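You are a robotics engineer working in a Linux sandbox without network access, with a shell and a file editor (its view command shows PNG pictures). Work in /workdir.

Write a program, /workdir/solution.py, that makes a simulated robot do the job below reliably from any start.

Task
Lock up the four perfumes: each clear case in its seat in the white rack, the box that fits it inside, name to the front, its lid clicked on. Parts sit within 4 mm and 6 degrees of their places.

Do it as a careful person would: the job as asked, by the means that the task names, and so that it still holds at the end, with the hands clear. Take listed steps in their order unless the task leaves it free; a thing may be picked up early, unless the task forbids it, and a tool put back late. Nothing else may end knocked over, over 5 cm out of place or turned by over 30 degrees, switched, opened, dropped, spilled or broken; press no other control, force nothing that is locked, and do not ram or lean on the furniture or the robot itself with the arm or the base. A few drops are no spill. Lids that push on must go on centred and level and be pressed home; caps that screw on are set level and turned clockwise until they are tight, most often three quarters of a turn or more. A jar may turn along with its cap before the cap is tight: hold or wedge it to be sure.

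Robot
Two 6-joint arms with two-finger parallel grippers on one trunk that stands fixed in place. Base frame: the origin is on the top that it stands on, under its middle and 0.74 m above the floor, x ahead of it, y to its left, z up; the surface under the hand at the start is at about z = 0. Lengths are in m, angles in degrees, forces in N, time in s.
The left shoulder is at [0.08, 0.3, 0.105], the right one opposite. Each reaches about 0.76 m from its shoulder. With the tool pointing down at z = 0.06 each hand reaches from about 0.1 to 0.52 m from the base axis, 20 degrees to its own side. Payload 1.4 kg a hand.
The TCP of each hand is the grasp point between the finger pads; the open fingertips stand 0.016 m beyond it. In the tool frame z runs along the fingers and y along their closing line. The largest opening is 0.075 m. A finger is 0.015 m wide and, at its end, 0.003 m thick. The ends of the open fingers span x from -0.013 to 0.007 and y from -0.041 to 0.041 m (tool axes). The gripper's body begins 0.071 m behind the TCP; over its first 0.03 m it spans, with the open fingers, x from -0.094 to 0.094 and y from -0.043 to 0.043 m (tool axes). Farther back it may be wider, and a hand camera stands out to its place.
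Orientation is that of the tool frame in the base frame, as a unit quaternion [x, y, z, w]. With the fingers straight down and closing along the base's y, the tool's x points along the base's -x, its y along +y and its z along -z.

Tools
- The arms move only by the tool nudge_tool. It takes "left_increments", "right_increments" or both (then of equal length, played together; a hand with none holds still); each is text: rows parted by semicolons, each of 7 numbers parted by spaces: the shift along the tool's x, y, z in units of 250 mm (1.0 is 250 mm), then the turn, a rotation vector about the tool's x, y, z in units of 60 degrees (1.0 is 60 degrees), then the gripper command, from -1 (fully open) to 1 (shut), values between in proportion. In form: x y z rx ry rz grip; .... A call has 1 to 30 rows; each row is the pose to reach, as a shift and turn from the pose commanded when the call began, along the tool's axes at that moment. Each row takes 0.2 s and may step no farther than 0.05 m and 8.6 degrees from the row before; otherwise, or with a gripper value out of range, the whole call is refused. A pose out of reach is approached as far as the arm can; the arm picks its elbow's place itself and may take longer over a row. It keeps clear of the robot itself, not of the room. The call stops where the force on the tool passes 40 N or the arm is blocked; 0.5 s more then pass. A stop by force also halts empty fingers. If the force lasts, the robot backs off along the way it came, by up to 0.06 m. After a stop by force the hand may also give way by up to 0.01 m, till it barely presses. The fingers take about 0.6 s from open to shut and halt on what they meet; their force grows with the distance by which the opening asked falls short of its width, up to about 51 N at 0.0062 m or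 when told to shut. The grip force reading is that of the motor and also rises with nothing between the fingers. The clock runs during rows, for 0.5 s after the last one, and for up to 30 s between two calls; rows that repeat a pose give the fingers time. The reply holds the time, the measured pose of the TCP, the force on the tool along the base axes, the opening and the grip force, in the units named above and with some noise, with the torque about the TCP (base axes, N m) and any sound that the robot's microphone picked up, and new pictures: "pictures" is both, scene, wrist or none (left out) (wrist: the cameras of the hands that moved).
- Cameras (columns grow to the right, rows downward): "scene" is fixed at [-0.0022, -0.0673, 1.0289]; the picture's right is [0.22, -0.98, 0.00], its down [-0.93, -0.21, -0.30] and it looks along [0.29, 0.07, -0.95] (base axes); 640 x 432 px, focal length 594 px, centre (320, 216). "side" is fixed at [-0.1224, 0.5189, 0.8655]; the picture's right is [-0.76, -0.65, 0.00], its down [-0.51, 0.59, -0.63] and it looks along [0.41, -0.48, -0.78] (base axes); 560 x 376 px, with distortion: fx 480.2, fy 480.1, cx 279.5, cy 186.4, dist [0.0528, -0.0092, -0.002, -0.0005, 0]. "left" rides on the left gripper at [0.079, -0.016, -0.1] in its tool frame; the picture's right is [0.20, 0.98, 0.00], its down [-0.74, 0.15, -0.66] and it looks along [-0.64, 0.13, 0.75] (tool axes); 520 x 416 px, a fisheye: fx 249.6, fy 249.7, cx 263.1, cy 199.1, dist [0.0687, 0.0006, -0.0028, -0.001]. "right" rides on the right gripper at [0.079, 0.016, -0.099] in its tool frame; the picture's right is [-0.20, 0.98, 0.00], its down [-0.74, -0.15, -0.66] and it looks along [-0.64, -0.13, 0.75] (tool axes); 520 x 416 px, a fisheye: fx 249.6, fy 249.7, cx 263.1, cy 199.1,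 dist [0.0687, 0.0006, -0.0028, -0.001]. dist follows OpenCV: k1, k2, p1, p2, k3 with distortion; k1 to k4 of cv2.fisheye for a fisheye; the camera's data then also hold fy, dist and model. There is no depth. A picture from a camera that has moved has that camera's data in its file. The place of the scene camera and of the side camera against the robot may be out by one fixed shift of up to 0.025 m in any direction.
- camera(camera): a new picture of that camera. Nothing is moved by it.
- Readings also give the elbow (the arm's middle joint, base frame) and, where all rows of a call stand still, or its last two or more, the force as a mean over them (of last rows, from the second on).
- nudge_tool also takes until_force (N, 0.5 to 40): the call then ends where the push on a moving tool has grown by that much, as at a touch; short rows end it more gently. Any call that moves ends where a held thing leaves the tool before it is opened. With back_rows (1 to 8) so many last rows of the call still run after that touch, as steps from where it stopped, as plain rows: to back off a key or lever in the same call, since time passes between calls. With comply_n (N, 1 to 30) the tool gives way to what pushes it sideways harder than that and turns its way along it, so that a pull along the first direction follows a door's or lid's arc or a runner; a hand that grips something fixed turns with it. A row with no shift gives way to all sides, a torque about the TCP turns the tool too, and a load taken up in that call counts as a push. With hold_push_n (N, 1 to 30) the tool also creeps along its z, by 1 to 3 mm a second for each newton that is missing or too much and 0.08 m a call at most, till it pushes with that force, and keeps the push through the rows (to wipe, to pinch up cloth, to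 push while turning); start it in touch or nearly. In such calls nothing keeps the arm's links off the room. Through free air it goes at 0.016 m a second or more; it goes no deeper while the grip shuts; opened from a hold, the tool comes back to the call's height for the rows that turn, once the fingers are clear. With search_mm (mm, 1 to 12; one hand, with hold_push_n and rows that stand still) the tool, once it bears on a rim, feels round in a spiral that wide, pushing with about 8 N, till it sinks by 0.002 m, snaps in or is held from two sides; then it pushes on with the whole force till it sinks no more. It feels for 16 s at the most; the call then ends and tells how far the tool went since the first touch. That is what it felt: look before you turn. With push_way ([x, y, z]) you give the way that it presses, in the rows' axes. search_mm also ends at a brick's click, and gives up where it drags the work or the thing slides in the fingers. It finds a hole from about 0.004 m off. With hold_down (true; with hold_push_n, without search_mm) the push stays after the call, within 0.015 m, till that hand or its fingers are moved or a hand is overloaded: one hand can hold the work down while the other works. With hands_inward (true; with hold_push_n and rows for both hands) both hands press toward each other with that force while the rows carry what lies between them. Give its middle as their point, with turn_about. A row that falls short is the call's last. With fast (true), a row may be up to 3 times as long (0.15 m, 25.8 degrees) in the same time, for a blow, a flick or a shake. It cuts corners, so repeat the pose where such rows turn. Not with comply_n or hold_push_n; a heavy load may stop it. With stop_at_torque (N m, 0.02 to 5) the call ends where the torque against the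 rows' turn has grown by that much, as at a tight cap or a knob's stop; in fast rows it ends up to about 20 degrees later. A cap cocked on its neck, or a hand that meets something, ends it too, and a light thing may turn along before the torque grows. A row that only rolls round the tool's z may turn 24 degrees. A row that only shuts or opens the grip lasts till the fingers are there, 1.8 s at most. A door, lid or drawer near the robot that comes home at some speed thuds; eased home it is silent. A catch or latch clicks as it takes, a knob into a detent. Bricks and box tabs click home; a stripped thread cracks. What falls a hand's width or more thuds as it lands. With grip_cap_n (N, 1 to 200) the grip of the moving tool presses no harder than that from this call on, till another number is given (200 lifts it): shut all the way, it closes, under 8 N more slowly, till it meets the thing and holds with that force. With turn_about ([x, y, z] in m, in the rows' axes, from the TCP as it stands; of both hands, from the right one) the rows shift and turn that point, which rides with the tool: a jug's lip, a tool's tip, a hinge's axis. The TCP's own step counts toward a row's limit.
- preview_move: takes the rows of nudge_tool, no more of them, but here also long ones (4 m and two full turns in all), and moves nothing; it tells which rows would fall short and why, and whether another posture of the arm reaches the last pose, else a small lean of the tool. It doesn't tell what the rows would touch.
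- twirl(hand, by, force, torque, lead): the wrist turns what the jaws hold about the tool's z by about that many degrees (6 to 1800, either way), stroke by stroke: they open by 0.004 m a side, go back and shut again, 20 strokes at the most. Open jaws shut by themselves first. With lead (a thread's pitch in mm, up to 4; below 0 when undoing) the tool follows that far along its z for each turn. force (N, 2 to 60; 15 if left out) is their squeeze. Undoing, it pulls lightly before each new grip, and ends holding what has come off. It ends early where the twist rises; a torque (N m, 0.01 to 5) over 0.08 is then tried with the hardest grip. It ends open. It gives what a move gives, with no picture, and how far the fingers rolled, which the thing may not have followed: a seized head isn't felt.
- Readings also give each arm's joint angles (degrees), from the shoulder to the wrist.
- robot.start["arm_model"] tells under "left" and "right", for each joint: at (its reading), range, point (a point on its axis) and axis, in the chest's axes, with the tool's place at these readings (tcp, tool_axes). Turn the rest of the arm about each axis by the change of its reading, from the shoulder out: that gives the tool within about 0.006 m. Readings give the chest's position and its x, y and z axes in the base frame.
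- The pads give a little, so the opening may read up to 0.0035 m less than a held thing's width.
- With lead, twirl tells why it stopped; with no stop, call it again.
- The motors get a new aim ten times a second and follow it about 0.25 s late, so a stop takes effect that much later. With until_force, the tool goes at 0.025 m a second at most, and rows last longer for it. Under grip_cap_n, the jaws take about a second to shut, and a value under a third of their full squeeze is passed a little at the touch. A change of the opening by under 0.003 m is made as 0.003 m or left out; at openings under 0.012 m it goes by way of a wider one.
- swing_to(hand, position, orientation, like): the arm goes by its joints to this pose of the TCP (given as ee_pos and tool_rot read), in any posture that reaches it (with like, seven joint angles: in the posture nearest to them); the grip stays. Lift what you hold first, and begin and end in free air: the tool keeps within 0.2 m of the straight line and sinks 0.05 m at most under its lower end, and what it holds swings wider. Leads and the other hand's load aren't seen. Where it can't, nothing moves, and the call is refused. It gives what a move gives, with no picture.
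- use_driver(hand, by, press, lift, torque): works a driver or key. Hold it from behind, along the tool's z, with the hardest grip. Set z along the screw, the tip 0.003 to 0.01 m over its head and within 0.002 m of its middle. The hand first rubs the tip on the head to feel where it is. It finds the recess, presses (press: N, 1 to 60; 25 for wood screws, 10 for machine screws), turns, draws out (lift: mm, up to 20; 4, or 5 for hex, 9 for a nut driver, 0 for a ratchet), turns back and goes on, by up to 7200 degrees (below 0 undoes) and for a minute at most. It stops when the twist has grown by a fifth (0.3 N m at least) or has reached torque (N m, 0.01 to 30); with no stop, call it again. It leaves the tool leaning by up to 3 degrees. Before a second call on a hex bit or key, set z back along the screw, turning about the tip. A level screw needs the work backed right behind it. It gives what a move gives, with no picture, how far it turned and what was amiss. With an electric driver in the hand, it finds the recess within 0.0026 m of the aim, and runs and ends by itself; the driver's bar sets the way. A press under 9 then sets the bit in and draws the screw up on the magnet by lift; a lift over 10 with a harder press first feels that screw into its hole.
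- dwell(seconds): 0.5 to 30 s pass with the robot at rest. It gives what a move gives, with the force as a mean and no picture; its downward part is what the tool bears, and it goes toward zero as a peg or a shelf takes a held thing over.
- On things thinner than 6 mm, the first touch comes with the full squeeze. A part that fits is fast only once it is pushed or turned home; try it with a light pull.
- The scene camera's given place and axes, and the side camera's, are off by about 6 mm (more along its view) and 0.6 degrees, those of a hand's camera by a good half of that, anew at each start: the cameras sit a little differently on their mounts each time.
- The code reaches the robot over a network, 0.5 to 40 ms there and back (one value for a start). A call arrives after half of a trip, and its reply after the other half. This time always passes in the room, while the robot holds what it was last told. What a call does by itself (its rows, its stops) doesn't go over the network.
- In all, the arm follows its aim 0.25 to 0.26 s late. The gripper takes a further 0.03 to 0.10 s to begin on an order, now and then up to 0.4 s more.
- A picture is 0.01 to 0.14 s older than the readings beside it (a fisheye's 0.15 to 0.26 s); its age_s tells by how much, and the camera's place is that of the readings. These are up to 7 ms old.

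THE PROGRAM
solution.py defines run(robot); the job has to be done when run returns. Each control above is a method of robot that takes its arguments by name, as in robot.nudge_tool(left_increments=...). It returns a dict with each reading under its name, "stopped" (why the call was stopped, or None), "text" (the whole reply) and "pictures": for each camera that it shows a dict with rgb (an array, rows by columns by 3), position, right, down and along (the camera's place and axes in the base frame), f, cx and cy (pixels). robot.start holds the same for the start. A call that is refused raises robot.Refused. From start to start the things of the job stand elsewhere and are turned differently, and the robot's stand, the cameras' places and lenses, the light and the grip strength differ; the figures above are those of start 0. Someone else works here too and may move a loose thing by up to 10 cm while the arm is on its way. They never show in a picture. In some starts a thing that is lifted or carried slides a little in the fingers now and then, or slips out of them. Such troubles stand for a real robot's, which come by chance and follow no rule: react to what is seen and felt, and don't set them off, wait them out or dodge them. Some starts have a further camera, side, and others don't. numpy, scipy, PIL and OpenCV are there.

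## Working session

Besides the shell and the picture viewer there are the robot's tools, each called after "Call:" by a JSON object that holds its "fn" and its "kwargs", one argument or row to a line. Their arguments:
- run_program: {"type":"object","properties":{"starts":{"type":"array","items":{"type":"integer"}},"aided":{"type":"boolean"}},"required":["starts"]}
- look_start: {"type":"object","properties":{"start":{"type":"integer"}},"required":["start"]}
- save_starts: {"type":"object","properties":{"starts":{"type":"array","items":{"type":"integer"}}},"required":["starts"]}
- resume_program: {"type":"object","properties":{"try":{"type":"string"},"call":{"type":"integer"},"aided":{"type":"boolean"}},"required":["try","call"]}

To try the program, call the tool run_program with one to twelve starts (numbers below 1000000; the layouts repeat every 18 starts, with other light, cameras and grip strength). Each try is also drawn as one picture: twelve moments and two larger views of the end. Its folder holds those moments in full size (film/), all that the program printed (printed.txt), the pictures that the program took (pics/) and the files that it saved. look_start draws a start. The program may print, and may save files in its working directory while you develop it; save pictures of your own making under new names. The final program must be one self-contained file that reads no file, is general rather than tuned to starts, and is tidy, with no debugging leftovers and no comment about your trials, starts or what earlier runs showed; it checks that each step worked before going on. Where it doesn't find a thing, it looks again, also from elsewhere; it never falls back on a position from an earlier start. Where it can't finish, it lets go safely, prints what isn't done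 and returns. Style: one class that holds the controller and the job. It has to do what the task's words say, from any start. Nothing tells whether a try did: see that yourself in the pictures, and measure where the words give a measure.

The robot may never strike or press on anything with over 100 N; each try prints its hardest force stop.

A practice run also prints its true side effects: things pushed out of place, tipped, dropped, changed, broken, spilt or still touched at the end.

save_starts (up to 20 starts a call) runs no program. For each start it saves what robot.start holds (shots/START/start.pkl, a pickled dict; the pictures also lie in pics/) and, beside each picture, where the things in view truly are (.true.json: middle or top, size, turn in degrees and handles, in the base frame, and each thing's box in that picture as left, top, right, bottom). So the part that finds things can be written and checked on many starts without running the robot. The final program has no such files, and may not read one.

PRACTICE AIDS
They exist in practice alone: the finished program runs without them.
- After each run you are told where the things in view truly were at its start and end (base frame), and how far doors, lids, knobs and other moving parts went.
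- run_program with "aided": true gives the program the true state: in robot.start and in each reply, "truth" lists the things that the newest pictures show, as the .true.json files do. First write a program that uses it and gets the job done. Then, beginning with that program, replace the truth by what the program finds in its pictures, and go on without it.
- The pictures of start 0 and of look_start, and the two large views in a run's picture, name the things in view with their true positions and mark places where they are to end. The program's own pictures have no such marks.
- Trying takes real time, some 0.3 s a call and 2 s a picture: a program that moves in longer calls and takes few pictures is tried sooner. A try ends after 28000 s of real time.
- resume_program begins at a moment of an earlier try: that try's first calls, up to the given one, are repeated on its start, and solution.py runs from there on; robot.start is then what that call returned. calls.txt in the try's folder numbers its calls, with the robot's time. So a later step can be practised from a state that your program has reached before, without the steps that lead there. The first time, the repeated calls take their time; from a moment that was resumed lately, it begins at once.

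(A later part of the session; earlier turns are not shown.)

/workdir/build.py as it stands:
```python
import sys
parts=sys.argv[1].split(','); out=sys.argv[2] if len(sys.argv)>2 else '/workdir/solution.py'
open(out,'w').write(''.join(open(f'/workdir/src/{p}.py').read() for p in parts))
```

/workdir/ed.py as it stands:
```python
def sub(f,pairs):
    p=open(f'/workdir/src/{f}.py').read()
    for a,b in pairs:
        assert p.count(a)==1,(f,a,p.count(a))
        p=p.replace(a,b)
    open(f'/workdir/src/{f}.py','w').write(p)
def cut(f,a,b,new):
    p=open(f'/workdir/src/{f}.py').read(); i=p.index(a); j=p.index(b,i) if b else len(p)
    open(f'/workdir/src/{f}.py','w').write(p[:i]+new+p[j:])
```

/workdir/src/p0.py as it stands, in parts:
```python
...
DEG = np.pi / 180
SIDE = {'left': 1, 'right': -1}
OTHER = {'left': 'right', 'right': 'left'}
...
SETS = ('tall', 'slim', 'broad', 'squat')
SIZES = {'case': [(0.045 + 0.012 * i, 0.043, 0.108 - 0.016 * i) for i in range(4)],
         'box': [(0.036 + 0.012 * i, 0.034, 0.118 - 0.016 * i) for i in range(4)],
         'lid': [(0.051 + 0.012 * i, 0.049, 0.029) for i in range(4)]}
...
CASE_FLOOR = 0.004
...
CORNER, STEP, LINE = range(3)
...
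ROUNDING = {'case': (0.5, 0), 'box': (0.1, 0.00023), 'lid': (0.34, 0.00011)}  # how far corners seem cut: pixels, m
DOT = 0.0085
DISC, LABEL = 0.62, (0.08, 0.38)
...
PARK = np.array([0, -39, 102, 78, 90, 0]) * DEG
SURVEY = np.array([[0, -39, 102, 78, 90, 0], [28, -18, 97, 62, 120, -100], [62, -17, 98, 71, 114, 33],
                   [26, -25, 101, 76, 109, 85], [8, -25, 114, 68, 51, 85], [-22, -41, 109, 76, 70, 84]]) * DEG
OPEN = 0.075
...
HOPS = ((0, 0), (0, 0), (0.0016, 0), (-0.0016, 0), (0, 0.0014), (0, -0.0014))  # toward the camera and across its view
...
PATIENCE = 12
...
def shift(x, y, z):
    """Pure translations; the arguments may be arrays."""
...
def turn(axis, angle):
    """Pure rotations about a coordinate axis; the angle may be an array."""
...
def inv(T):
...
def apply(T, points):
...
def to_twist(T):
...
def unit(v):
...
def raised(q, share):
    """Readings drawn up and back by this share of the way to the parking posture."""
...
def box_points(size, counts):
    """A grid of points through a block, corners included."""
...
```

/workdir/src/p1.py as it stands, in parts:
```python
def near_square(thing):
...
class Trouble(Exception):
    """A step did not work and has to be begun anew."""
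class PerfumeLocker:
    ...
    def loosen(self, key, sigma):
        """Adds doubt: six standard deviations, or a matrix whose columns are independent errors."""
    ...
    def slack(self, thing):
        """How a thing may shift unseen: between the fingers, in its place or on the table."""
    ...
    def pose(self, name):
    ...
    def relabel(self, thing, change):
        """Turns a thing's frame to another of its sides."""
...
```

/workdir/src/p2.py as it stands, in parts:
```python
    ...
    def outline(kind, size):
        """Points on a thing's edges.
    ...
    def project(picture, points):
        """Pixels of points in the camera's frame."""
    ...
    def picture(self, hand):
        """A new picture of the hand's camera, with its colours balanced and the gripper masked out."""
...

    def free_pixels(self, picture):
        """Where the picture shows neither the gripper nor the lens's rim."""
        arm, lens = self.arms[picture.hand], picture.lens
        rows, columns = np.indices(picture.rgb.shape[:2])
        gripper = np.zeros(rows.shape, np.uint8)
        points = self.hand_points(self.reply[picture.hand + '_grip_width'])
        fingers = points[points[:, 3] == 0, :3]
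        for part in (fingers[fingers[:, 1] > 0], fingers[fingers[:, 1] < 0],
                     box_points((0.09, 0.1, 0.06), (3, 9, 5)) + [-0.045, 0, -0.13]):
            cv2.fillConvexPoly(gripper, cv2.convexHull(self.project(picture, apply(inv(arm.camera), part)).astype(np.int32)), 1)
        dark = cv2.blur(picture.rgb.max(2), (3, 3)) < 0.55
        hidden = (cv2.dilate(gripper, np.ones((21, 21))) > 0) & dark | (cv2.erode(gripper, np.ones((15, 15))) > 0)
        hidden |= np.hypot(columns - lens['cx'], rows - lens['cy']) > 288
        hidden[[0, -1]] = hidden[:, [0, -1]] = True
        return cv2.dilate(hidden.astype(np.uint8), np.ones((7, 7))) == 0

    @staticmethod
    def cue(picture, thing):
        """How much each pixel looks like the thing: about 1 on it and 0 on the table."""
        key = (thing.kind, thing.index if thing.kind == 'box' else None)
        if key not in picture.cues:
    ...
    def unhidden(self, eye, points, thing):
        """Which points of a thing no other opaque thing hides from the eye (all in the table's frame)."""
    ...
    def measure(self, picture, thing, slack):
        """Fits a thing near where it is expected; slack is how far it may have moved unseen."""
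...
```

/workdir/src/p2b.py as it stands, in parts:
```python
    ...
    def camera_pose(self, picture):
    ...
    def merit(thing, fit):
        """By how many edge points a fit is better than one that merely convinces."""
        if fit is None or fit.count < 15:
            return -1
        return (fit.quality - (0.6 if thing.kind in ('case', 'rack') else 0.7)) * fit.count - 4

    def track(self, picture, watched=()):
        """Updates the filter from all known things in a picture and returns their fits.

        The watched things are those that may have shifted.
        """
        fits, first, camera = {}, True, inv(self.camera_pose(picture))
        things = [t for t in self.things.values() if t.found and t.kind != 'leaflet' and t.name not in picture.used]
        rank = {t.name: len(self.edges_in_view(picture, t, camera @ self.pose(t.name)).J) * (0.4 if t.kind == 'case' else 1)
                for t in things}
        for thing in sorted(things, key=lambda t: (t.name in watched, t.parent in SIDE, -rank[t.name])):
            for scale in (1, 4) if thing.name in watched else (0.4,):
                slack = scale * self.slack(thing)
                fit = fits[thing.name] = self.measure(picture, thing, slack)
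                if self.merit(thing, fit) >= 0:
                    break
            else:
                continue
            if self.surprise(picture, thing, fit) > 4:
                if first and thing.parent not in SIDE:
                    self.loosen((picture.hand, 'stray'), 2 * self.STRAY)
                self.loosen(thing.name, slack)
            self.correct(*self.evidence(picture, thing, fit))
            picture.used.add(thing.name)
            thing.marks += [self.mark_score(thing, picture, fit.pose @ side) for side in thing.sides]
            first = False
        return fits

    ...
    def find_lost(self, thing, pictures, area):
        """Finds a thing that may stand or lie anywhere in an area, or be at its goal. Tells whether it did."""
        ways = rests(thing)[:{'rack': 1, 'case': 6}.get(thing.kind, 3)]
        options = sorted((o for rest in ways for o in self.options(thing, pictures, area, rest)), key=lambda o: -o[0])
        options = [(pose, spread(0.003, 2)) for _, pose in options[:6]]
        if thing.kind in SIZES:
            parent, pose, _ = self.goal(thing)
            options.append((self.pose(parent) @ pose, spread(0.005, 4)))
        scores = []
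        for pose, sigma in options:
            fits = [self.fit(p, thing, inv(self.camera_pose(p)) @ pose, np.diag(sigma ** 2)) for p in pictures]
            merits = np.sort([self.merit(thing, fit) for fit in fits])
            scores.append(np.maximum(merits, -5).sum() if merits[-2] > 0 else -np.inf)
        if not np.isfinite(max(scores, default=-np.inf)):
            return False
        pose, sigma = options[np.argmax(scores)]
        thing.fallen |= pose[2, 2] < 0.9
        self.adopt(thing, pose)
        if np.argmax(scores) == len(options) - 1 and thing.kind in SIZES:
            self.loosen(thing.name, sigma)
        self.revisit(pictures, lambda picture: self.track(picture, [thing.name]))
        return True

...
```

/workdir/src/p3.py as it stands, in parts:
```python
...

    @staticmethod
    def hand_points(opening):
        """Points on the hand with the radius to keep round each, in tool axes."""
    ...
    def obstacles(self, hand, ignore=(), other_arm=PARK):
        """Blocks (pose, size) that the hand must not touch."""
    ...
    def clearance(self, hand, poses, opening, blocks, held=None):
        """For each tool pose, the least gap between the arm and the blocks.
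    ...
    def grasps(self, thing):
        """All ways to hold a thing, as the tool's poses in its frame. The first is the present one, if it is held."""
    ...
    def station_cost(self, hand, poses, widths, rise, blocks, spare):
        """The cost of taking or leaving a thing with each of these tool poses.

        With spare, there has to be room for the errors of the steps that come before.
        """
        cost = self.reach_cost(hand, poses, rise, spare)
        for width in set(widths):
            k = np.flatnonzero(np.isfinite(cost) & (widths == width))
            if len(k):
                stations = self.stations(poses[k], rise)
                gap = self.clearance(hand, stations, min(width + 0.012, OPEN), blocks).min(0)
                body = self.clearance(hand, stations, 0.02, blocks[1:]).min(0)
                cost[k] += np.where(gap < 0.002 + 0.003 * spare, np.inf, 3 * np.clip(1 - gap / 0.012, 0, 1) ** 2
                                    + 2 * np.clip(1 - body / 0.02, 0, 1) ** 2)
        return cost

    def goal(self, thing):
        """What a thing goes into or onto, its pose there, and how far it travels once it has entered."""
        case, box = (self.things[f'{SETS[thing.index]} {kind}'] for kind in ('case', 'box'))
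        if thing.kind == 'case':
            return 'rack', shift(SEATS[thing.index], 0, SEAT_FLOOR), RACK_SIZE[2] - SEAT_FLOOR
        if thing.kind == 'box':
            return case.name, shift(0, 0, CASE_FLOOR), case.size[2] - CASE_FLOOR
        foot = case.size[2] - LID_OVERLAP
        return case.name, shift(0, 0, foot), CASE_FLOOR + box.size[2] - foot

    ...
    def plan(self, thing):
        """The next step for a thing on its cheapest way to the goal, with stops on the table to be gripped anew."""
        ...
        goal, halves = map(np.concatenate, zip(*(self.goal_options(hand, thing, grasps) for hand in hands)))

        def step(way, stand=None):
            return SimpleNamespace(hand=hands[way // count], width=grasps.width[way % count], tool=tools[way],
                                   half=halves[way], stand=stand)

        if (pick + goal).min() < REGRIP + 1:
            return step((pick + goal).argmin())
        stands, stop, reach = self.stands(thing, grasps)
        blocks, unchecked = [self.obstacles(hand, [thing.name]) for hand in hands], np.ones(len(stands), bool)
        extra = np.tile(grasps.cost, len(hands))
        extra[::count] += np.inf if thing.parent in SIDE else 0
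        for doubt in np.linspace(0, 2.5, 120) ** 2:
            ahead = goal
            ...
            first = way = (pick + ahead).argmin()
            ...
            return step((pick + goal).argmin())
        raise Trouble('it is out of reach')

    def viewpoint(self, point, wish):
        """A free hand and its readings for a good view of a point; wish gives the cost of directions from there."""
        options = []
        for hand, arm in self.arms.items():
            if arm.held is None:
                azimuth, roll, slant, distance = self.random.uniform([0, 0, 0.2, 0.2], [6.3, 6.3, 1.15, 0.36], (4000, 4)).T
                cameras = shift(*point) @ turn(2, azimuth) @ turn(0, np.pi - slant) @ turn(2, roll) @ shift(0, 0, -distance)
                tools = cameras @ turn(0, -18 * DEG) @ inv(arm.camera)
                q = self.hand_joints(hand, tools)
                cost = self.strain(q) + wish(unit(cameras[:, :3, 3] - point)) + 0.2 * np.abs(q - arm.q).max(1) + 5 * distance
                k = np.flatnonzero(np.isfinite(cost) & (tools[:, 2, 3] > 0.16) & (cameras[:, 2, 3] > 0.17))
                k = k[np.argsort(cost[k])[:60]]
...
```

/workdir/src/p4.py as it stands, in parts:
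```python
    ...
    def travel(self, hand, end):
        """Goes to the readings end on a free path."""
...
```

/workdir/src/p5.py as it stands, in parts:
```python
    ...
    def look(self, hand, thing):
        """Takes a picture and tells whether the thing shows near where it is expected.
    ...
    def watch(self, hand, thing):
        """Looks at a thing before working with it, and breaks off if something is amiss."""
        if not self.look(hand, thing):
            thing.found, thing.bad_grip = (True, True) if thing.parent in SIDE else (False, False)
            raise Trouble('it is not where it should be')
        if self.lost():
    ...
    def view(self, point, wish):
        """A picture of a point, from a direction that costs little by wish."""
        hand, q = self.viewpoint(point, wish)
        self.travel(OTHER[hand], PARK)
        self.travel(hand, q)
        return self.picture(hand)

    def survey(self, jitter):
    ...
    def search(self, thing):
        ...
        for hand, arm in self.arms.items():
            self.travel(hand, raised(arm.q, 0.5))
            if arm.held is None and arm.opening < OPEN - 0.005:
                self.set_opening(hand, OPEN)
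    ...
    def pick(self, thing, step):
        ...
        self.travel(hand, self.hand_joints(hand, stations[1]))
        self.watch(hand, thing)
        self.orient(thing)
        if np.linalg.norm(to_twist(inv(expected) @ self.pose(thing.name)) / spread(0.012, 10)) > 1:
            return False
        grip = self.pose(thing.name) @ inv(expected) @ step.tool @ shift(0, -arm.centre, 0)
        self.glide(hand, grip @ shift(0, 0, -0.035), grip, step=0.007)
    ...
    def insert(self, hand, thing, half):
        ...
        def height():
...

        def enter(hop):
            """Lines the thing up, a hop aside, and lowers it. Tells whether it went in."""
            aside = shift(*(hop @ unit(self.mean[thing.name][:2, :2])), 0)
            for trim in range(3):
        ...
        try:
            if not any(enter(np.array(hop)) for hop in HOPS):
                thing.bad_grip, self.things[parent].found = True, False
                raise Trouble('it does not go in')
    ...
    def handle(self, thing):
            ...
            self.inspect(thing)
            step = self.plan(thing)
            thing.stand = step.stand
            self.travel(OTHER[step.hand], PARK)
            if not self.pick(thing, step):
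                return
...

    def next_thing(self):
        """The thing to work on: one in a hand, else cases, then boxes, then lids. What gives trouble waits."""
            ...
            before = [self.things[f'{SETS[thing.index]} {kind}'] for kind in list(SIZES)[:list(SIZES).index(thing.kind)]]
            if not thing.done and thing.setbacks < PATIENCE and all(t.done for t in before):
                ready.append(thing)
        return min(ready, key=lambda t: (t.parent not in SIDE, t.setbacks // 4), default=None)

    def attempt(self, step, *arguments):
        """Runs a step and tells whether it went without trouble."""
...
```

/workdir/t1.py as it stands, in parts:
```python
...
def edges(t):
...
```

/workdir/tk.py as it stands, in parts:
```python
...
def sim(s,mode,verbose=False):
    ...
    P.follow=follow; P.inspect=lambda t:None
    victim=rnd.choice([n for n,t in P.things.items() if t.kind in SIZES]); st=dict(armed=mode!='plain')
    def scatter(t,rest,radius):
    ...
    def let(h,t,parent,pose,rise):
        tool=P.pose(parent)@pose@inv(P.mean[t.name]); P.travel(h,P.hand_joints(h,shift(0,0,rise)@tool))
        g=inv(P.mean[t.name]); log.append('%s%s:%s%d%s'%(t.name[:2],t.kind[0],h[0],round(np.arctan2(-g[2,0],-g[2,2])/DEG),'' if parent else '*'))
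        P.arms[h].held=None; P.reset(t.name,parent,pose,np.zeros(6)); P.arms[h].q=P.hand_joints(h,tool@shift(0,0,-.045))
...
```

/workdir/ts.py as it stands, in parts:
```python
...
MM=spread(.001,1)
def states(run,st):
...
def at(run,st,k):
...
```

View /workdir/v/m0.png

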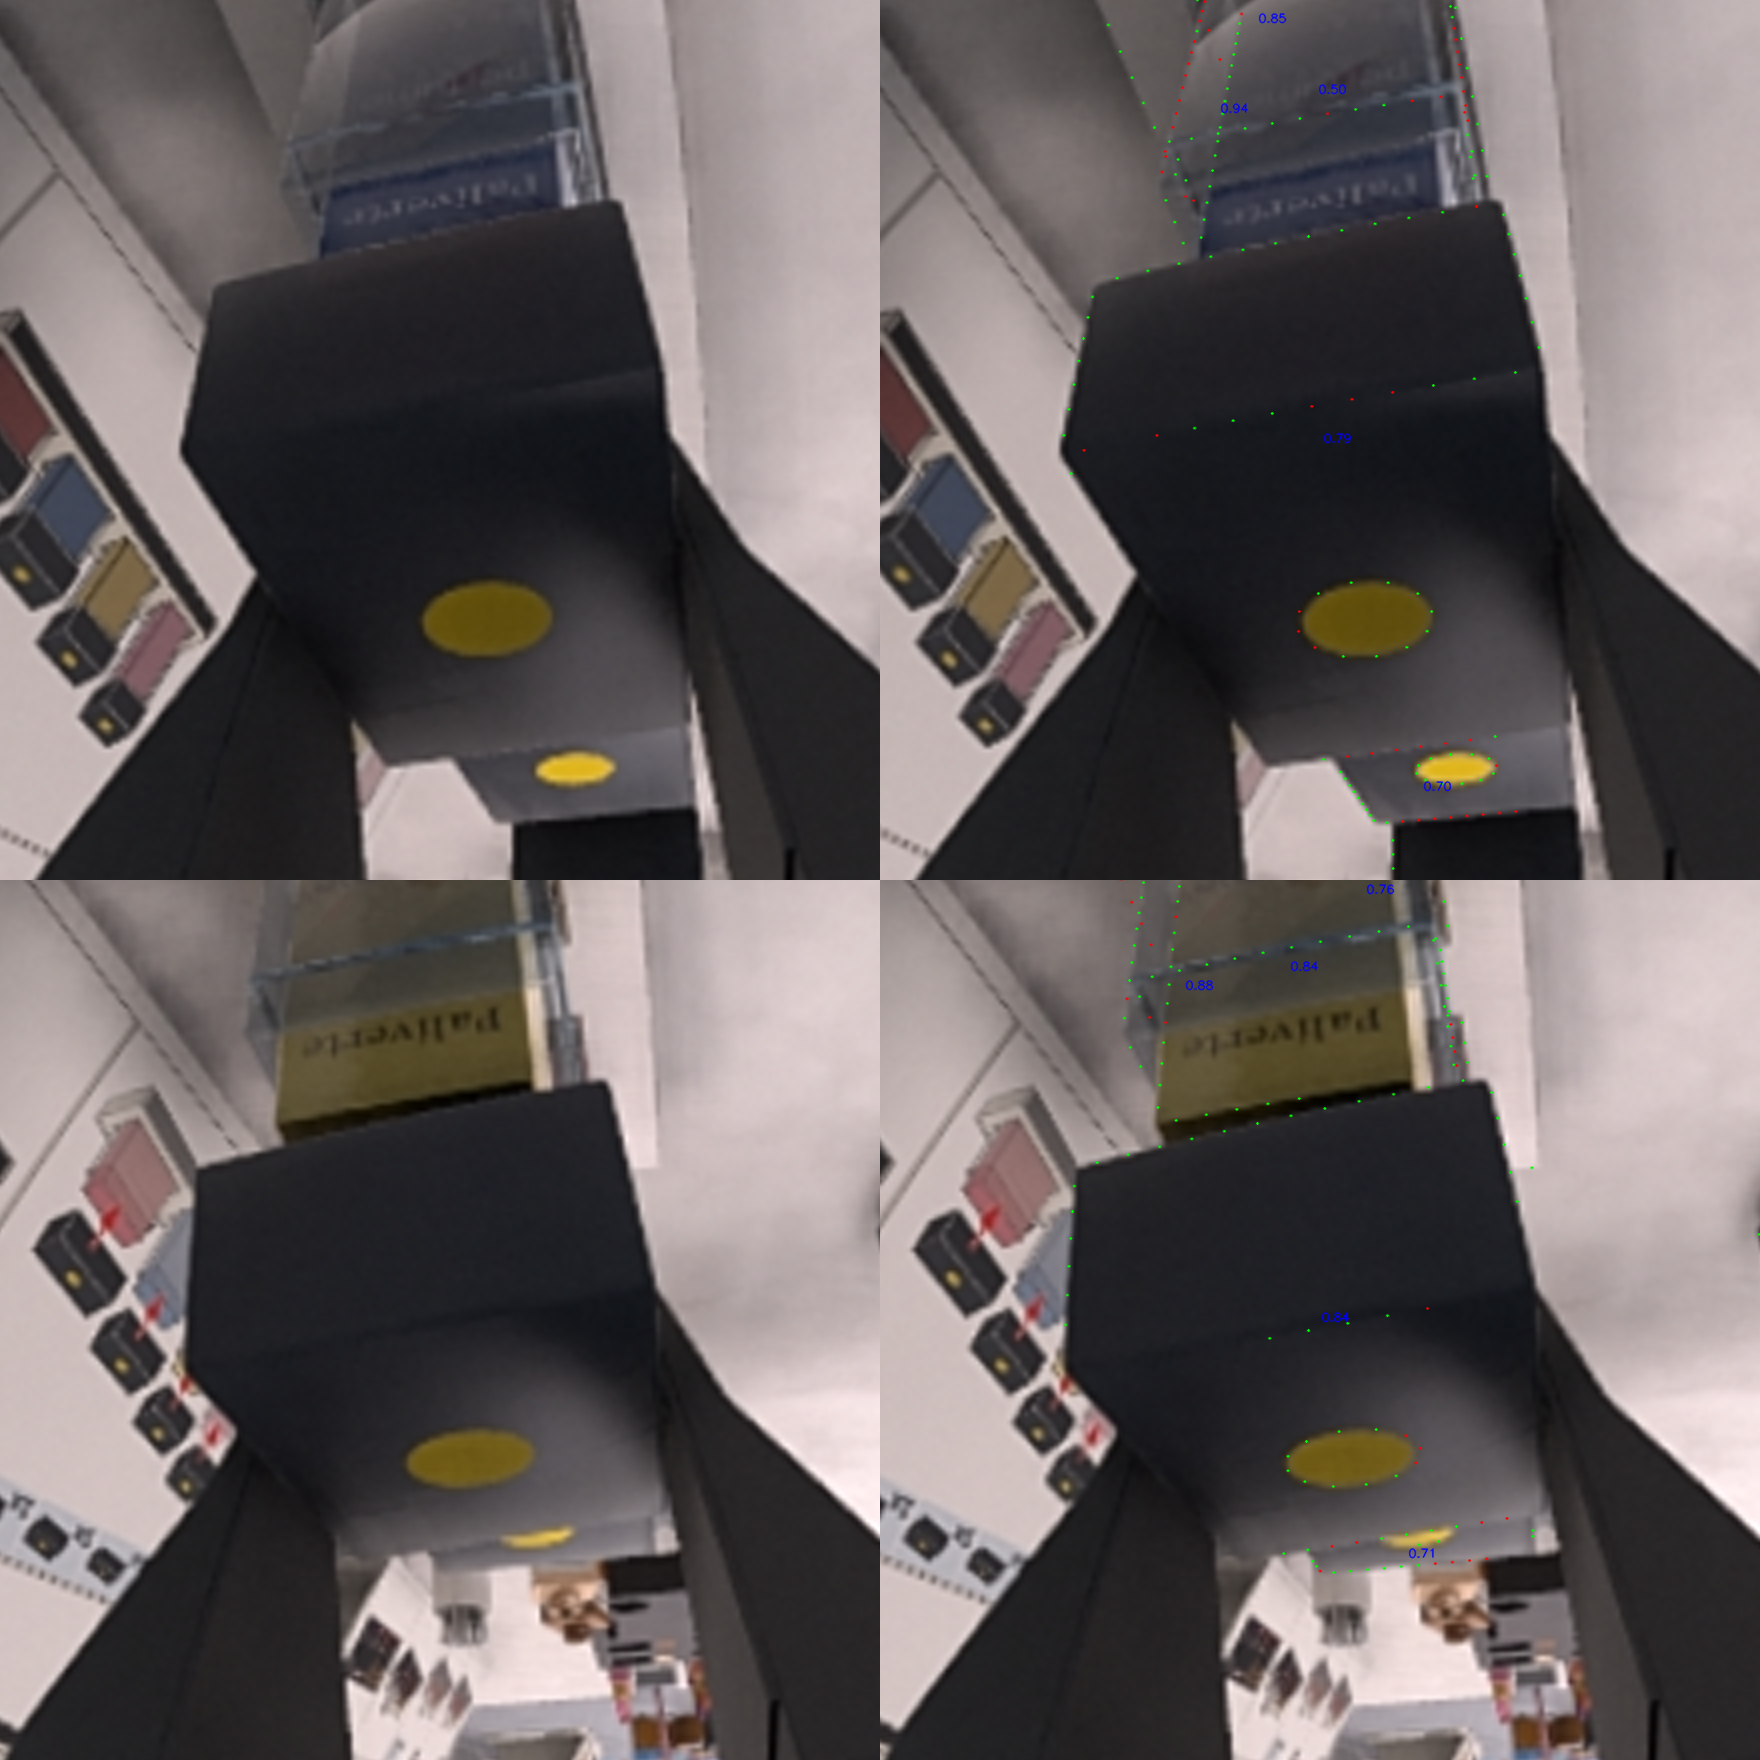

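```bash
cd /workdir && export OMP_NUM_THREADS=1 OPENBLAS_NUM_THREADS=1 && sed -i 's/sc=4$/sc=3/' ts2.py && python3 ts2.py 13 15 66 82
```

```text
66 {'rack': (np.float64(0.83), 126), 'slim lid': (np.float64(0.95), 75), 'broad box': (np.float64(0.89), 36), 'broad lid': (np.float64(1.0), 40), 'squat lid': (np.float64(1.0), 35), 'broad case': (np.float64(0.57), 56), 'tall box': (np.float64(1.0), 19), 'squat case': (np.float64(0.86), 35), 'tall case': (np.float64(0.88), 26), 'slim case': (np.float64(0.92), 13), 'tall lid': (np.float64(0.55), 74)}
82 {'squat lid': (np.float64(1.0), 92), 'rack': (np.float64(0.58), 26), 'tall lid': (np.float64(0.53), 17), 'broad box': (np.float64(1.0), 19), 'broad case': (np.float64(0.81), 58), 'slim lid': (np.float64(0.47), 19), 'broad lid': (np.float64(0.73), 48)}
```

View /workdir/v/m0.png

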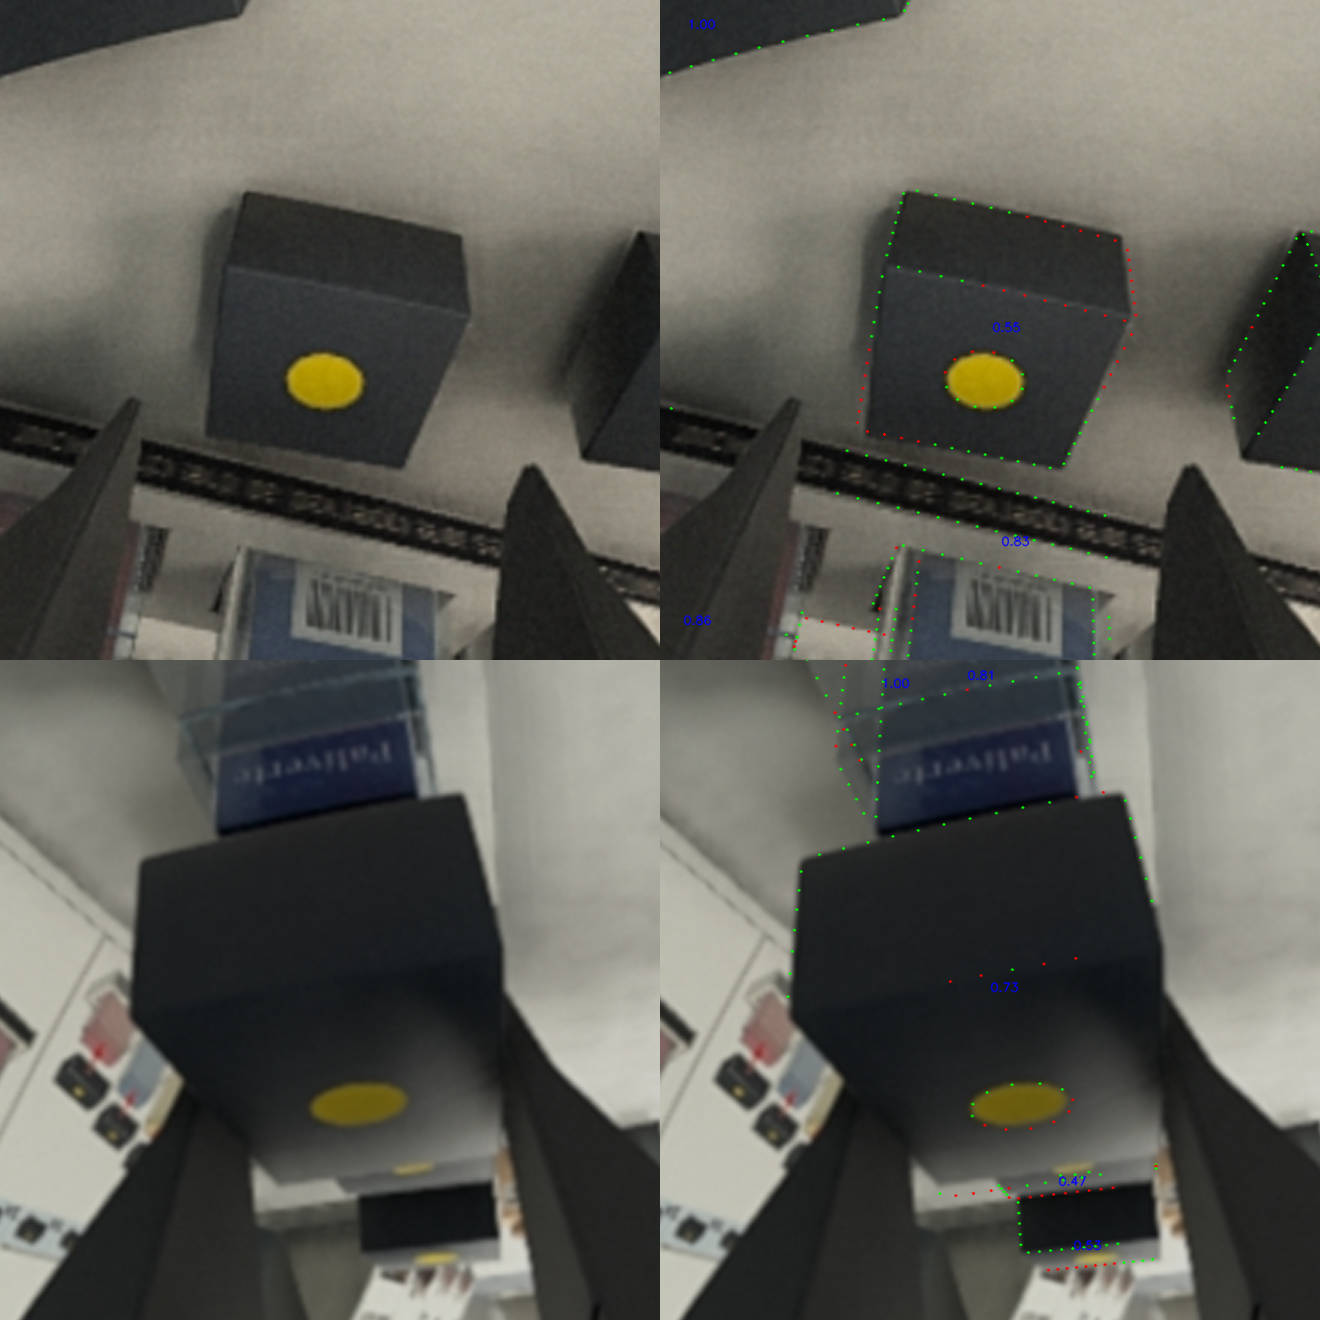

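```bash
cd /workdir && export OMP_NUM_THREADS=1 OPENBLAS_NUM_THREADS=1 && cat > t36.py <<'E'
from ts import *
for st in (2,15):
  rows=[]
  for k in sorted(states(13,st)):
    if k<55 or k>83: continue
    try: P,p,slack=at(13,st,k)
    except Exception as e: continue
    fits=P.track(p,slack)
    for n,f in fits.items():
        t=P.things[n]
        if t.kind=='lid' and f is not None and f.quality>.7:
            d=t.outline.style[f.edges.index]==STEP
            if d.sum()==12:
                g=np.linalg.norm(f.edges.J[d,:2],axis=1)/1000
                for a,b in zip(g,f.error[d]): rows.append((a,b))
  rows=np.array(rows)
  for lo,hi in ((0,.4),(.4,.6),(.6,.8),(.8,1.1),(1.1,1.5),(1.5,1.9),(1.9,3)):
      m=(rows[:,0]>lo)&(rows[:,0]<=hi); print(st,lo,hi,m.sum(),'%.2f'%rows[m,1].mean() if m.any() else '')
E
python3 t36.py
```

```text
2 0 0.4 135 0.12
2 0.4 0.6 116 0.31
2 0.6 0.8 51 0.38
2 0.8 1.1 110 0.52
2 1.1 1.5 155 0.64
2 1.5 1.9 69 0.81
2 1.9 3 36 0.93
15 0 0.4 50 0.05
15 0.4 0.6 67 0.14
15 0.6 0.8 80 0.43
15 0.8 1.1 115 0.39
15 1.1 1.5 39 0.78
15 1.5 1.9 15 0.64
15 1.9 3 6 2.14
```

```bash
cd /workdir && export OMP_NUM_THREADS=1 OPENBLAS_NUM_THREADS=1 && python3 - <<'E'
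from ed import *
sub('p0',[("DOT = 0.0085","DOT = 0.008")])
cut('p2',"    def free_pixels","    @staticmethod\n    def cue",'''    def free_pixels(self, picture):
        """Where the picture shows neither a gripper nor the lens's rim."""
        lens, camera = picture.lens, inv(self.camera_pose(picture))
        rows, columns = np.indices(picture.rgb.shape[:2])
        gripper = np.zeros(rows.shape, np.uint8)
        for hand in SIDE:
            points = self.hand_points(self.reply[hand + '_grip_width'])
            fingers = points[points[:, 3] == 0, :3]
            for part in (fingers[fingers[:, 1] > 0], fingers[fingers[:, 1] < 0],
                         box_points((0.09, 0.1, 0.06), (3, 9, 5)) + [-0.045, 0, -0.13]):
                part = apply(camera @ self.pose(hand), part)
                if part[:, 2].min() > 0:
                    cv2.fillConvexPoly(gripper, cv2.convexHull(self.project(picture, part).astype(np.int32)), 1)
        dark = cv2.blur(picture.rgb.max(2), (3, 3)) < 0.55
        hidden = (cv2.dilate(gripper, np.ones((21, 21))) > 0) & dark | (cv2.erode(gripper, np.ones((15, 15))) > 0)
        hidden |= np.hypot(columns - lens['cx'], rows - lens['cy']) > 288
        hidden[[0, -1]] = hidden[:, [0, -1]] = True
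        return cv2.dilate(hidden.astype(np.uint8), np.ones((7, 7))) == 0

''')
sub('p2b',[("""                slack = scale * self.slack(thing)
                fit = fits[thing.name] = self.measure(picture, thing, slack)
""","""                fit = fits[thing.name] = self.refit(picture, thing, scale)
"""),("""                self.loosen(thing.name, slack)
            self.correct""","""                self.loosen(thing.name, scale * self.slack(thing))
            self.correct"""),
("""    def track(self""",'''    def refit(self, picture, thing, scale):
        """Fits a thing with this multiple of its slack. A nearly square one on the table is tried both ways round."""
        fit = self.measure(picture, thing, scale * self.slack(thing))
        if near_square(thing) and thing.parent is None:
            self.relabel(thing, turn(2, np.pi / 2))
            other = self.measure(picture, thing, scale * self.slack(thing))
            merits, turned = np.maximum([self.merit(thing, f) for f in (fit, other)], 0), np.abs(thing.sides[:, 0, 0]) > 0.5
            thing.marks += 0.1 * merits[turned.astype(int)]
            if turned[thing.marks.argmax()]:
                return other
            self.relabel(thing, turn(2, -np.pi / 2))
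        return fit

    def track(self'''),
("""(0.6 if thing.kind in ('case', 'rack') else 0.7)""","""(0.6 if thing.kind in ('case', 'rack') or thing.parent else 0.7)"""),
("""            merits = np.sort([self.merit(thing, fit) for fit in fits])
            scores.append(np.maximum(merits, -5).sum() if merits[-2] > 0 else -np.inf)
""","""            merits = np.array([self.merit(thing, fit) for fit in fits if fit is not None and fit.count >= 25])
            scores.append(np.maximum(merits, -5).sum() if (merits > 0).sum() >= max(2, len(merits) / 2) else -np.inf)
""")])
sub('p3',[("""            return case.name, shift(0, 0, CASE_FLOOR), case.size[2] - CASE_FLOOR
""","""            backward = self.pose(case.name)[:3, 0] @ self.pose('rack')[:3, 0] < 0
            return case.name, shift(0, 0, CASE_FLOOR) @ turn(2, backward * np.pi), case.size[2] - CASE_FLOOR
"""),
("""        stands, stop, reach = self.stands(thing, grasps)
""","""        held = thing.parent in SIDE
        grasps.pose[0] = grasps.pose[0] @ shift(0, 0, -0.006 * held)  # the fingertips may brush the table at a stop
        stands, stop, reach = self.stands(thing, grasps)
"""),
("np.inf if thing.parent in SIDE else 0\n","np.inf if held else 0\n"),
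("""        raise Trouble('it is out of reach')
""","""        way = hands.index(thing.parent) * count if held else 0
        for k in np.argsort(reach[:, way] + stop)[:100 * held]:
            tool = stands[k] @ grasps.pose[:1]
            if np.isfinite(self.station_cost(thing.parent, tool, grasps.width[:1], 0.03, blocks[way // count], 0)[0]):
                return step(way, stands[k])
        raise Trouble('it is out of reach')
"""),
('''    def viewpoint(self, point, wish):
        """A free hand and its readings for a good view of a point; wish gives the cost of directions from there."""
        options = []
        for hand, arm in self.arms.items():
            if arm.held is None:
''','''    def viewpoint(self, point, wish):
        """A free hand and its readings for a good view of a point; wish gives the cost of directions from there.

        The other arm is taken to be parked, unless it holds something.
        """
        options = []
        for hand, arm in self.arms.items():
            if arm.held is None:
                other = self.arms[OTHER[hand]]
                blocks = self.obstacles(hand, (), other.q if other.held else PARK)
'''),
("""[:60]]
                if len(k):
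                    k = k[self.clearance(hand, tools[k], OPEN, self.obstacles(hand)) > 0.025]
                options += [(cost[j] + 2 * ~self.unhidden(cameras[j, :3, 3], point[None], None)[0], hand, q[j]) for j in k]
""","""[:200]]
                if len(k):
                    k = k[self.clearance(hand, tools[k], OPEN, blocks) > 0.025][:40]
                for j in k:
                    near = point + 0.25 * (cameras[j, :3, 3] - point)
                    options.append((cost[j] + 2 * ~self.unhidden(cameras[j, :3, 3], near[None], None)[0], hand, q[j]))
""")])
sub('p5',[("""        self.travel(OTHER[hand], PARK)
        self.travel(hand, q)
        return self.picture(hand)
""",'''        if self.arms[OTHER[hand]].held is None:
            self.travel(OTHER[hand], PARK)
        self.travel(hand, q)
        return self.picture(hand)

    def assist(self, thing):
        """Brings the free hand's camera to where it looks at the held thing across the other camera's view."""
        point, hand = self.pose(thing.name)[:3, 3] - [0, 0, 0.025], thing.parent
        own = unit((self.pose(hand) @ self.arms[hand].camera)[:2, 3] - point[:2])
        self.travel(*self.viewpoint(point, lambda way: 3 * np.abs(way[:, :2] @ own) + 4 * way[:, 2]))
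'''),
("""            self.travel(hand, raised(arm.q, 0.5))
""","""            self.travel(hand, PARK if arm.held else raised(arm.q, 0.5))
"""),
('''        def enter(hop):
            """Lines the thing up, a hop aside, and lowers it. Tells whether it went in."""
''','''        def enter(hop, helped):
            """Lines the thing up, a hop aside, and lowers it. Tells whether it went in."""
'''),
("""                self.watch(hand, thing)
                if trim == 0:
""","""                self.watch(hand, thing)
                if helped:
                    self.look(OTHER[hand], thing)
                if trim == 0:
"""),
("""                self.look(hand, thing)
            if height() < entry - 0.0035:
""","""                self.look(OTHER[hand] if helped else hand, thing)
            if height() < entry - 0.0035:
"""),
("""            if not any(enter(np.array(hop)) for hop in HOPS):
                thing.bad_grip""","""            helped = False
            for tries, hop in enumerate(HOPS):
                if not helped and (tries or thing.kind == 'lid'):
                    self.loosen(parent, self.slack(self.things[parent]) / 2)
                    helped = self.attempt(self.assist, thing)
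                if enter(np.array(hop), helped):
                    break
            else:
                thing.bad_grip"""),
("""            if not thing.done and thing.setbacks < PATIENCE and all(t.done for t in before):
""","""            patience = PATIENCE + 4 * (thing.parent in SIDE)
            if not thing.done and thing.setbacks < patience and (thing.parent in SIDE or all(t.done for t in before)):
"""),
("""        step = self.plan(thing)
        self.travel(OTHER[step.hand], PARK)
        if step.stand is None:
""","""        thing.bad_grip |= thing.setbacks > PATIENCE or not self.due(thing)
        step = self.plan(thing)
        self.travel(OTHER[step.hand], PARK)
        if step.stand is None:
""")])
cut('p5',"    def next_thing","    def attempt",'''    def due(self, thing):
        """Whether the parts of its set that come before a thing are in their places."""
        kinds = list(SIZES)
        return all(self.things[f'{SETS[thing.index]} {kind}'].done for kind in kinds[:kinds.index(thing.kind)])

    def next_thing(self):
        """The thing to work on: one in a hand, else cases, then boxes, then lids. What gives trouble waits."""
        names = [f'{name} case' for name in SETS[::-1]] + [f'{name} {kind}' for kind in ('box', 'lid') for name in SETS]
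        things = [self.things[name] for name in names]
        for thing in things:
            if thing.parent in SIDE:
                return thing if thing.setbacks < PATIENCE + 5 else None
        ready = [t for t in things if not t.done and t.setbacks < PATIENCE and self.due(t)]
        return min(ready, key=lambda t: t.setbacks // 4, default=None)

''')
E
cat > t37.py <<'E'
from ts import *
for st,ks in ((2,(60,61,62,65,66,69,70,72,77,80,83,86,90)),(15,(66,72,73,76,77,81,82))):
  for k in ks:
    try: P,p,slack=at(13,st,k)
    except Exception as e: print(e); continue
    n=slack[0]; T0=P.pose(n); P.loosen(n,P.slack(P.things[n])/2); fits=P.track(p,slack); print(st,k,n,'%.2f/%d'%(fits[n].quality,fits[n].count),to_twist(inv(T0)@P.pose(n))/MM)
E
python3 t37.py
```

```text
2 60 tall lid 1.00/39 [-0.7 -1.  -0.8  0.1 -0.3  0.4]
2 61 tall lid 0.97/40 [-0.7  0.6 -0.1  0.1  0.5  0.2]
2 62 tall lid 1.00/39 [ 0.4 -0.5 -0.3 -0.1  0.   0.1]
2 65 slim lid 0.98/44 [ 0.9  0.2 -0.2 -0.1  0.1 -0.4]
2 66 slim lid 0.89/45 [-0.4 -0.2  0.3 -0.1 -0.  -0.3]
2 69 broad lid 0.94/48 [-0.  -0.  -0.6 -0.2  0.2  0.4]
2 70 broad lid 0.88/48 [ 0.5  0.1 -0.2 -0.2 -0.1  0.1]
2 72 broad lid 0.85/48 [ 0.4  0.5 -0.7 -0.1  0.3  0.3]
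2 77 broad lid 0.86/51 [ 0.7  0.1  0.  -0.  -0.  -0.4]
2 80 broad lid 0.90/50 [-0.1 -0.2 -0.5 -0.1  0.2 -0.1]
2 83 broad lid 0.90/50 [ 0.2 -0.2  0.3 -0.1  0.  -0.2]
2 86 broad lid 0.86/50 [ 0.4  0.3  0.1 -0.  -0.2 -0.1]
2 90 squat lid 0.85/53 [ 0.5 -0.6 -0.3  0.1 -0.9 -0.3]
15 66 tall lid 1.00/74 [-0.4 -0.5  0.   0.   0.  89.5]
15 72 tall lid 0.97/40 [ 0.5 -0.8  0.  -0.2 -0.   0. ]
15 73 tall lid 0.95/41 [ 0.5 -0.  -0.1  0.1 -0.3 -0.1]
15 76 slim lid 0.86/29 [-0.3 -0.4 -0.1 -0.2  0.2 -0.1]
15 77 slim lid 0.93/27 [-0.2  0.2  0.4  0.   0.1  0. ]
15 81 broad lid 0.84/44 [ 0.2 -0.2 -0.2  0.1 -0.3 -0.6]
15 82 broad lid 0.80/49 [ 0.6 -0.3  0.6 -0.  -3.1 -0.2]
```

```bash
cd /workdir && export OMP_NUM_THREADS=1 OPENBLAS_NUM_THREADS=1 && python3 - <<'E'
p=open('tk.py').read()
p=p.replace("""        g=inv(P.mean[t.name]); log""","""        if parent and (t.kind=='lid' or mode=='help'):
            try:
                P.assist(t); c=(P.pose(OTHER[h])@P.arms[OTHER[h]].camera)[:3,3]-P.pose(t.name)[:3,3]+[0,0,.025]; c=P.pose('rack')[:3,:3].T@c
                log.append('(az%d el%d d%d)'%(np.arctan2(c[0],-c[1])/DEG,np.arcsin(unit(c)[2])/DEG,np.linalg.norm(c)*100))
            except Trouble as e: log.append('!assist %s'%e)
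        g=inv(P.mean[t.name]); log""").replace("mode!='plain'","mode not in('plain','help')")
open('tk.py','w').write(p)
E
python3 tk.py plain 0 18 v | sed 's/.*sqb:[lr][-0-9]* //'
```

```text
(az104 el25 d35) tal:l16 (az6 el24 d29) sll:l26 (az-10 el28 d28) brl:r21 (az1 el24 d28) sql:r5
(az83 el24 d30) tal:l21 (az-8 el26 d32) sll:r29 (az-17 el26 d35) brl:r-16 (az-19 el26 d33) sql:r13
(az92 el28 d30) tal:l31 (az-21 el24 d30) sll:r31 (az-10 el27 d28) brl:r19 (az-1 el25 d29) sql:r25
(az6 el25 d31) tal:l24 sll:r37* (az6 el29 d32) sll:l19 (az-11 el26 d29) brl:r30 (az-13 el30 d31) sql:r29
(az102 el25 d32) tal:l25 (az16 el25 d31) sll:l25 (az-1 el24 d27) brl:r25 (az-15 el29 d33) sql:r20
(az2 el24 d31) tal:l20 (az6 el34 d30) sll:l19 (az8 el27 d34) brl:l18 (az12 el28 d29) sql:l24
(az15 el24 d29) tal:l23 (az-11 el28 d31) sll:r34 (az-9 el30 d32) brl:r20 (az-6 el25 d32) sql:r21
(az97 el32 d30) tal:l26 (az-7 el24 d30) sll:r34 (az-7 el24 d29) brl:r20 (az-15 el35 d31) sql:r25
(az9 el26 d32) tal:l29 (az-2 el27 d26) sll:r35 (az-11 el25 d28) brl:r21 (az2 el24 d30) sql:r9
(az97 el26 d27) tal:l14 (az24 el25 d29) sll:l16 brl:r-1* (az-7 el26 d30) brl:r25 (az11 el24 d31) sql:l13
(az100 el28 d31) tal:l15 (az8 el26 d29) sll:l21 (az-4 el25 d27) brl:r21 (az-11 el24 d28) sql:r16
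(az99 el26 d29) tal:l15 (az-13 el24 d27) sll:r31 (az13 el25 d32) brl:l21 (az-7 el26 d31) sql:r25
(az24 el31 d31) tal:l14 (az18 el24 d27) sll:l21 (az-23 el25 d29) brl:r-22 (az-14 el26 d30) sql:r14
(az7 el24 d29) tal:l24 (az-10 el26 d28) sll:r21 (az-13 el24 d28) brl:r9 (az-9 el24 d31) sql:r23
(az7 el30 d33) tal:l24 (az11 el25 d33) sll:l19 (az-10 el27 d27) brl:r25 (az-8 el25 d33) sql:r31
(az99 el25 d27) tal:l16 (az-3 el24 d28) sll:r41 (az-13 el28 d30) brl:r24 (az-15 el27 d30) sql:r31
(az89 el39 d34) tal:l25 (az-23 el28 d30) sll:r30 (az-8 el24 d34) brl:r26 (az-9 el26 d32) sql:r19
(az92 el24 d28) tal:l21 (az-8 el27 d26) sll:r29 (az-9 el25 d28) brl:r15 (az-11 el27 d30) sql:r10
```

```bash
cd /workdir && python3 build.py rec,p0,p1,p2,p2b,p3,p4,p5,dev,dev2 && cat > dbg.sh <<'E'
#!/bin/bash
# dbg.sh run start [from-pattern] : compact log
f=$(printf "runs/%03d_start%d/dbg.txt" $1 $2)
sed -n "/${3:-SURVEY}/,/${4:-NEVERMORE}/p" $f | grep -v "moved F" | uniq | sed -E 's/  +/ /g; s/\[ /[/g; s/np.float64//g; s/ d\[[^]]*\]//' | cut -c1-150
E
chmod +x dbg.sh
```

```text
(no output)
```

Call:
{"fn": "run_program", "kwargs": {
  "starts": [2,9],
  "aided": true
}}

```text
start 2: the program ran to its end; ended at 915 s after 400 calls; force stops 0; side effects: none; picture: runs/014_start2/film.png
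truly, at the start (base frame, m): perfume rack middle [0.412, -0.052, 0.011], turned -89.0 degrees; tall security case middle [0.339, 0.332, 0.054], turned -86.0 degrees; perfume box middle [0.489, -0.3, 0.059], turned 157.0 degrees; slim security case middle [0.429, 0.212, 0.046], turned 107.0 degrees; perfume box middle [0.283, -0.367, 0.051], turned -62.0 degrees; broad security case middle [0.478, 0.301, 0.038], turned -98.0 degrees; perfume box middle [0.361, -0.295, 0.043], turned 75.0 degrees; squat security case middle [0.354, 0.2, 0.03], turned -95.0 degrees; perfume box middle [0.363, -0.434, 0.035], turned -124.0 degrees; tall case lid middle [0.229, -0.102, 0.015], turned -95.0 degrees; slim case lid middle [0.271, 0.066, 0.015], turned -123.0 degrees; broad case lid middle [0.303, -0.197, 0.015], turned -122.0 degrees; squat case lid middle [0.246, 0.177, 0.015], turned 62.0 degrees; buff tester bottle middle [0.43, 0.44, 0.037], turned -99.0 degrees; bottle pump middle [0.33, 0.453, 0.052], turned -90.0 degrees; pump holder middle [0.33, 0.485, 0.028], turned -90.0 degrees
truly, at the end (base frame, m): perfume rack middle [0.412, -0.052, 0.011], turned -89.0 degrees; tall security case middle [0.41, 0.091, 0.062], turned -89.0 degrees; perfume box middle [0.41, 0.091, 0.071], turned -89.0 degrees; slim security case middle [0.411, 0.012, 0.054], turned 91.0 degrees; perfume box middle [0.412, 0.013, 0.063], turned -89.0 degrees; broad security case middle [0.412, -0.076, 0.046], turned 91.0 degrees; perfume box middle [0.411, -0.077, 0.055], turned -89.0 degrees; squat security case middle [0.413, -0.176, 0.038], turned -89.0 degrees; perfume box middle [0.412, -0.178, 0.047], turned -90.0 degrees; tall case lid middle [0.41, 0.091, 0.124], turned -91.0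 degrees; slim case lid middle [0.411, 0.012, 0.108], turned -88.0 degrees; broad case lid middle [0.412, -0.076, 0.092], turned -89.0 degrees; squat case lid middle [0.413, -0.176, 0.076], turned 91.0 degrees; bottle pump middle [0.33, 0.453, 0.052], turned -90.0 degrees; pump holder middle [0.33, 0.485, 0.028], turned -90.0 degrees; buff tester bottle middle [0.43, 0.44, 0.037], turned -99.0 degrees
T 192 broad box it slipped out of the fingers
calls 400 pics 104 sim 915 real 803 cpu 56

start 9: the program ran to its end; ended at 826 s after 344 calls; force stops 0; side effects: none; picture: runs/014_start9/film.png
truly, at the start (base frame, m): perfume rack middle [0.343, 0.094, 0.011], turned -90.0 degrees; tall security case middle [0.225, 0.465, 0.054], turned -81.0 degrees; perfume box middle [0.377, -0.131, 0.059], turned -148.0 degrees; slim security case middle [0.49, 0.366, 0.046], turned -78.0 degrees; perfume box middle [0.164, -0.191, 0.051], turned 137.0 degrees; broad security case middle [0.393, 0.417, 0.038], turned -74.0 degrees; perfume box middle [0.29, -0.181, 0.043], turned -104.0 degrees; squat security case middle [0.312, 0.349, 0.03], turned -95.0 degrees; perfume box middle [0.264, -0.27, 0.035], turned -148.0 degrees; tall case lid middle [0.234, 0.006, 0.015], turned 56.0 degrees; slim case lid middle [0.232, 0.171, 0.015], turned 128.0 degrees; broad case lid middle [0.101, 0.077, 0.015], turned -89.0 degrees; squat case lid middle [0.148, 0.189, 0.015], turned -94.0 degrees; perfume rack leaflet middle [0.538, 0.093, 0.133], turned -92.0 degrees; buff tester bottle middle [0.38, 0.59, 0.037], turned -99.0 degrees; bottle pump middle [0.28, 0.603, 0.052], turned -90.0 degrees
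truly, at the end (base frame, m): perfume rack middle [0.343, 0.094, 0.011], turned -90.0 degrees; tall security case middle [0.343, 0.237, 0.062], turned -90.0 degrees; perfume box middle [0.341, 0.236, 0.071], turned -90.0 degrees; slim security case middle [0.343, 0.158, 0.054], turned -91.0 degrees; perfume box middle [0.344, 0.158, 0.063], turned -91.0 degrees; broad security case middle [0.343, 0.07, 0.046], turned 89.0 degrees; perfume box middle [0.344, 0.069, 0.055], turned -90.0 degrees; squat security case middle [0.343, -0.031, 0.038], turned 89.0 degrees; perfume box middle [0.342, -0.032, 0.047], turned -91.0 degrees; tall case lid middle [0.234, 0.006, 0.015], turned 56.0 degrees; slim case lid middle [0.343, 0.158, 0.108], turned 88.0 degrees; broad case lid middle [0.343, 0.07, 0.092], turned -91.0 degrees; squat case lid middle [0.343, -0.031, 0.076], turned -91.0 degrees; bottle pump middle [0.28, 0.603, 0.052], turned -90.0 degrees; buff tester bottle middle [0.38, 0.59, 0.037], turned -99.0 degrees; pump holder middle [0.28, 0.635, 0.028], turned -90.0 degrees
T 149 tall box it is out of reach
T 149 tall box it is out of reach
T 149 tall box it is out of reach
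T 342 tall box it is out of reach
T 342 tall box it is out of reach
T 342 tall box it is out of reach
T 342 tall box it is out of reach
T 342 tall box it is out of reach
T 342 tall box it is out of reach
T 342 tall box it is out of reach
T 342 tall box it is out of reach
Not done: the tall box is not in its place.
Not done: the tall lid is not in its place.
calls 344 pics 84 sim 826 real 721 cpu 56
```

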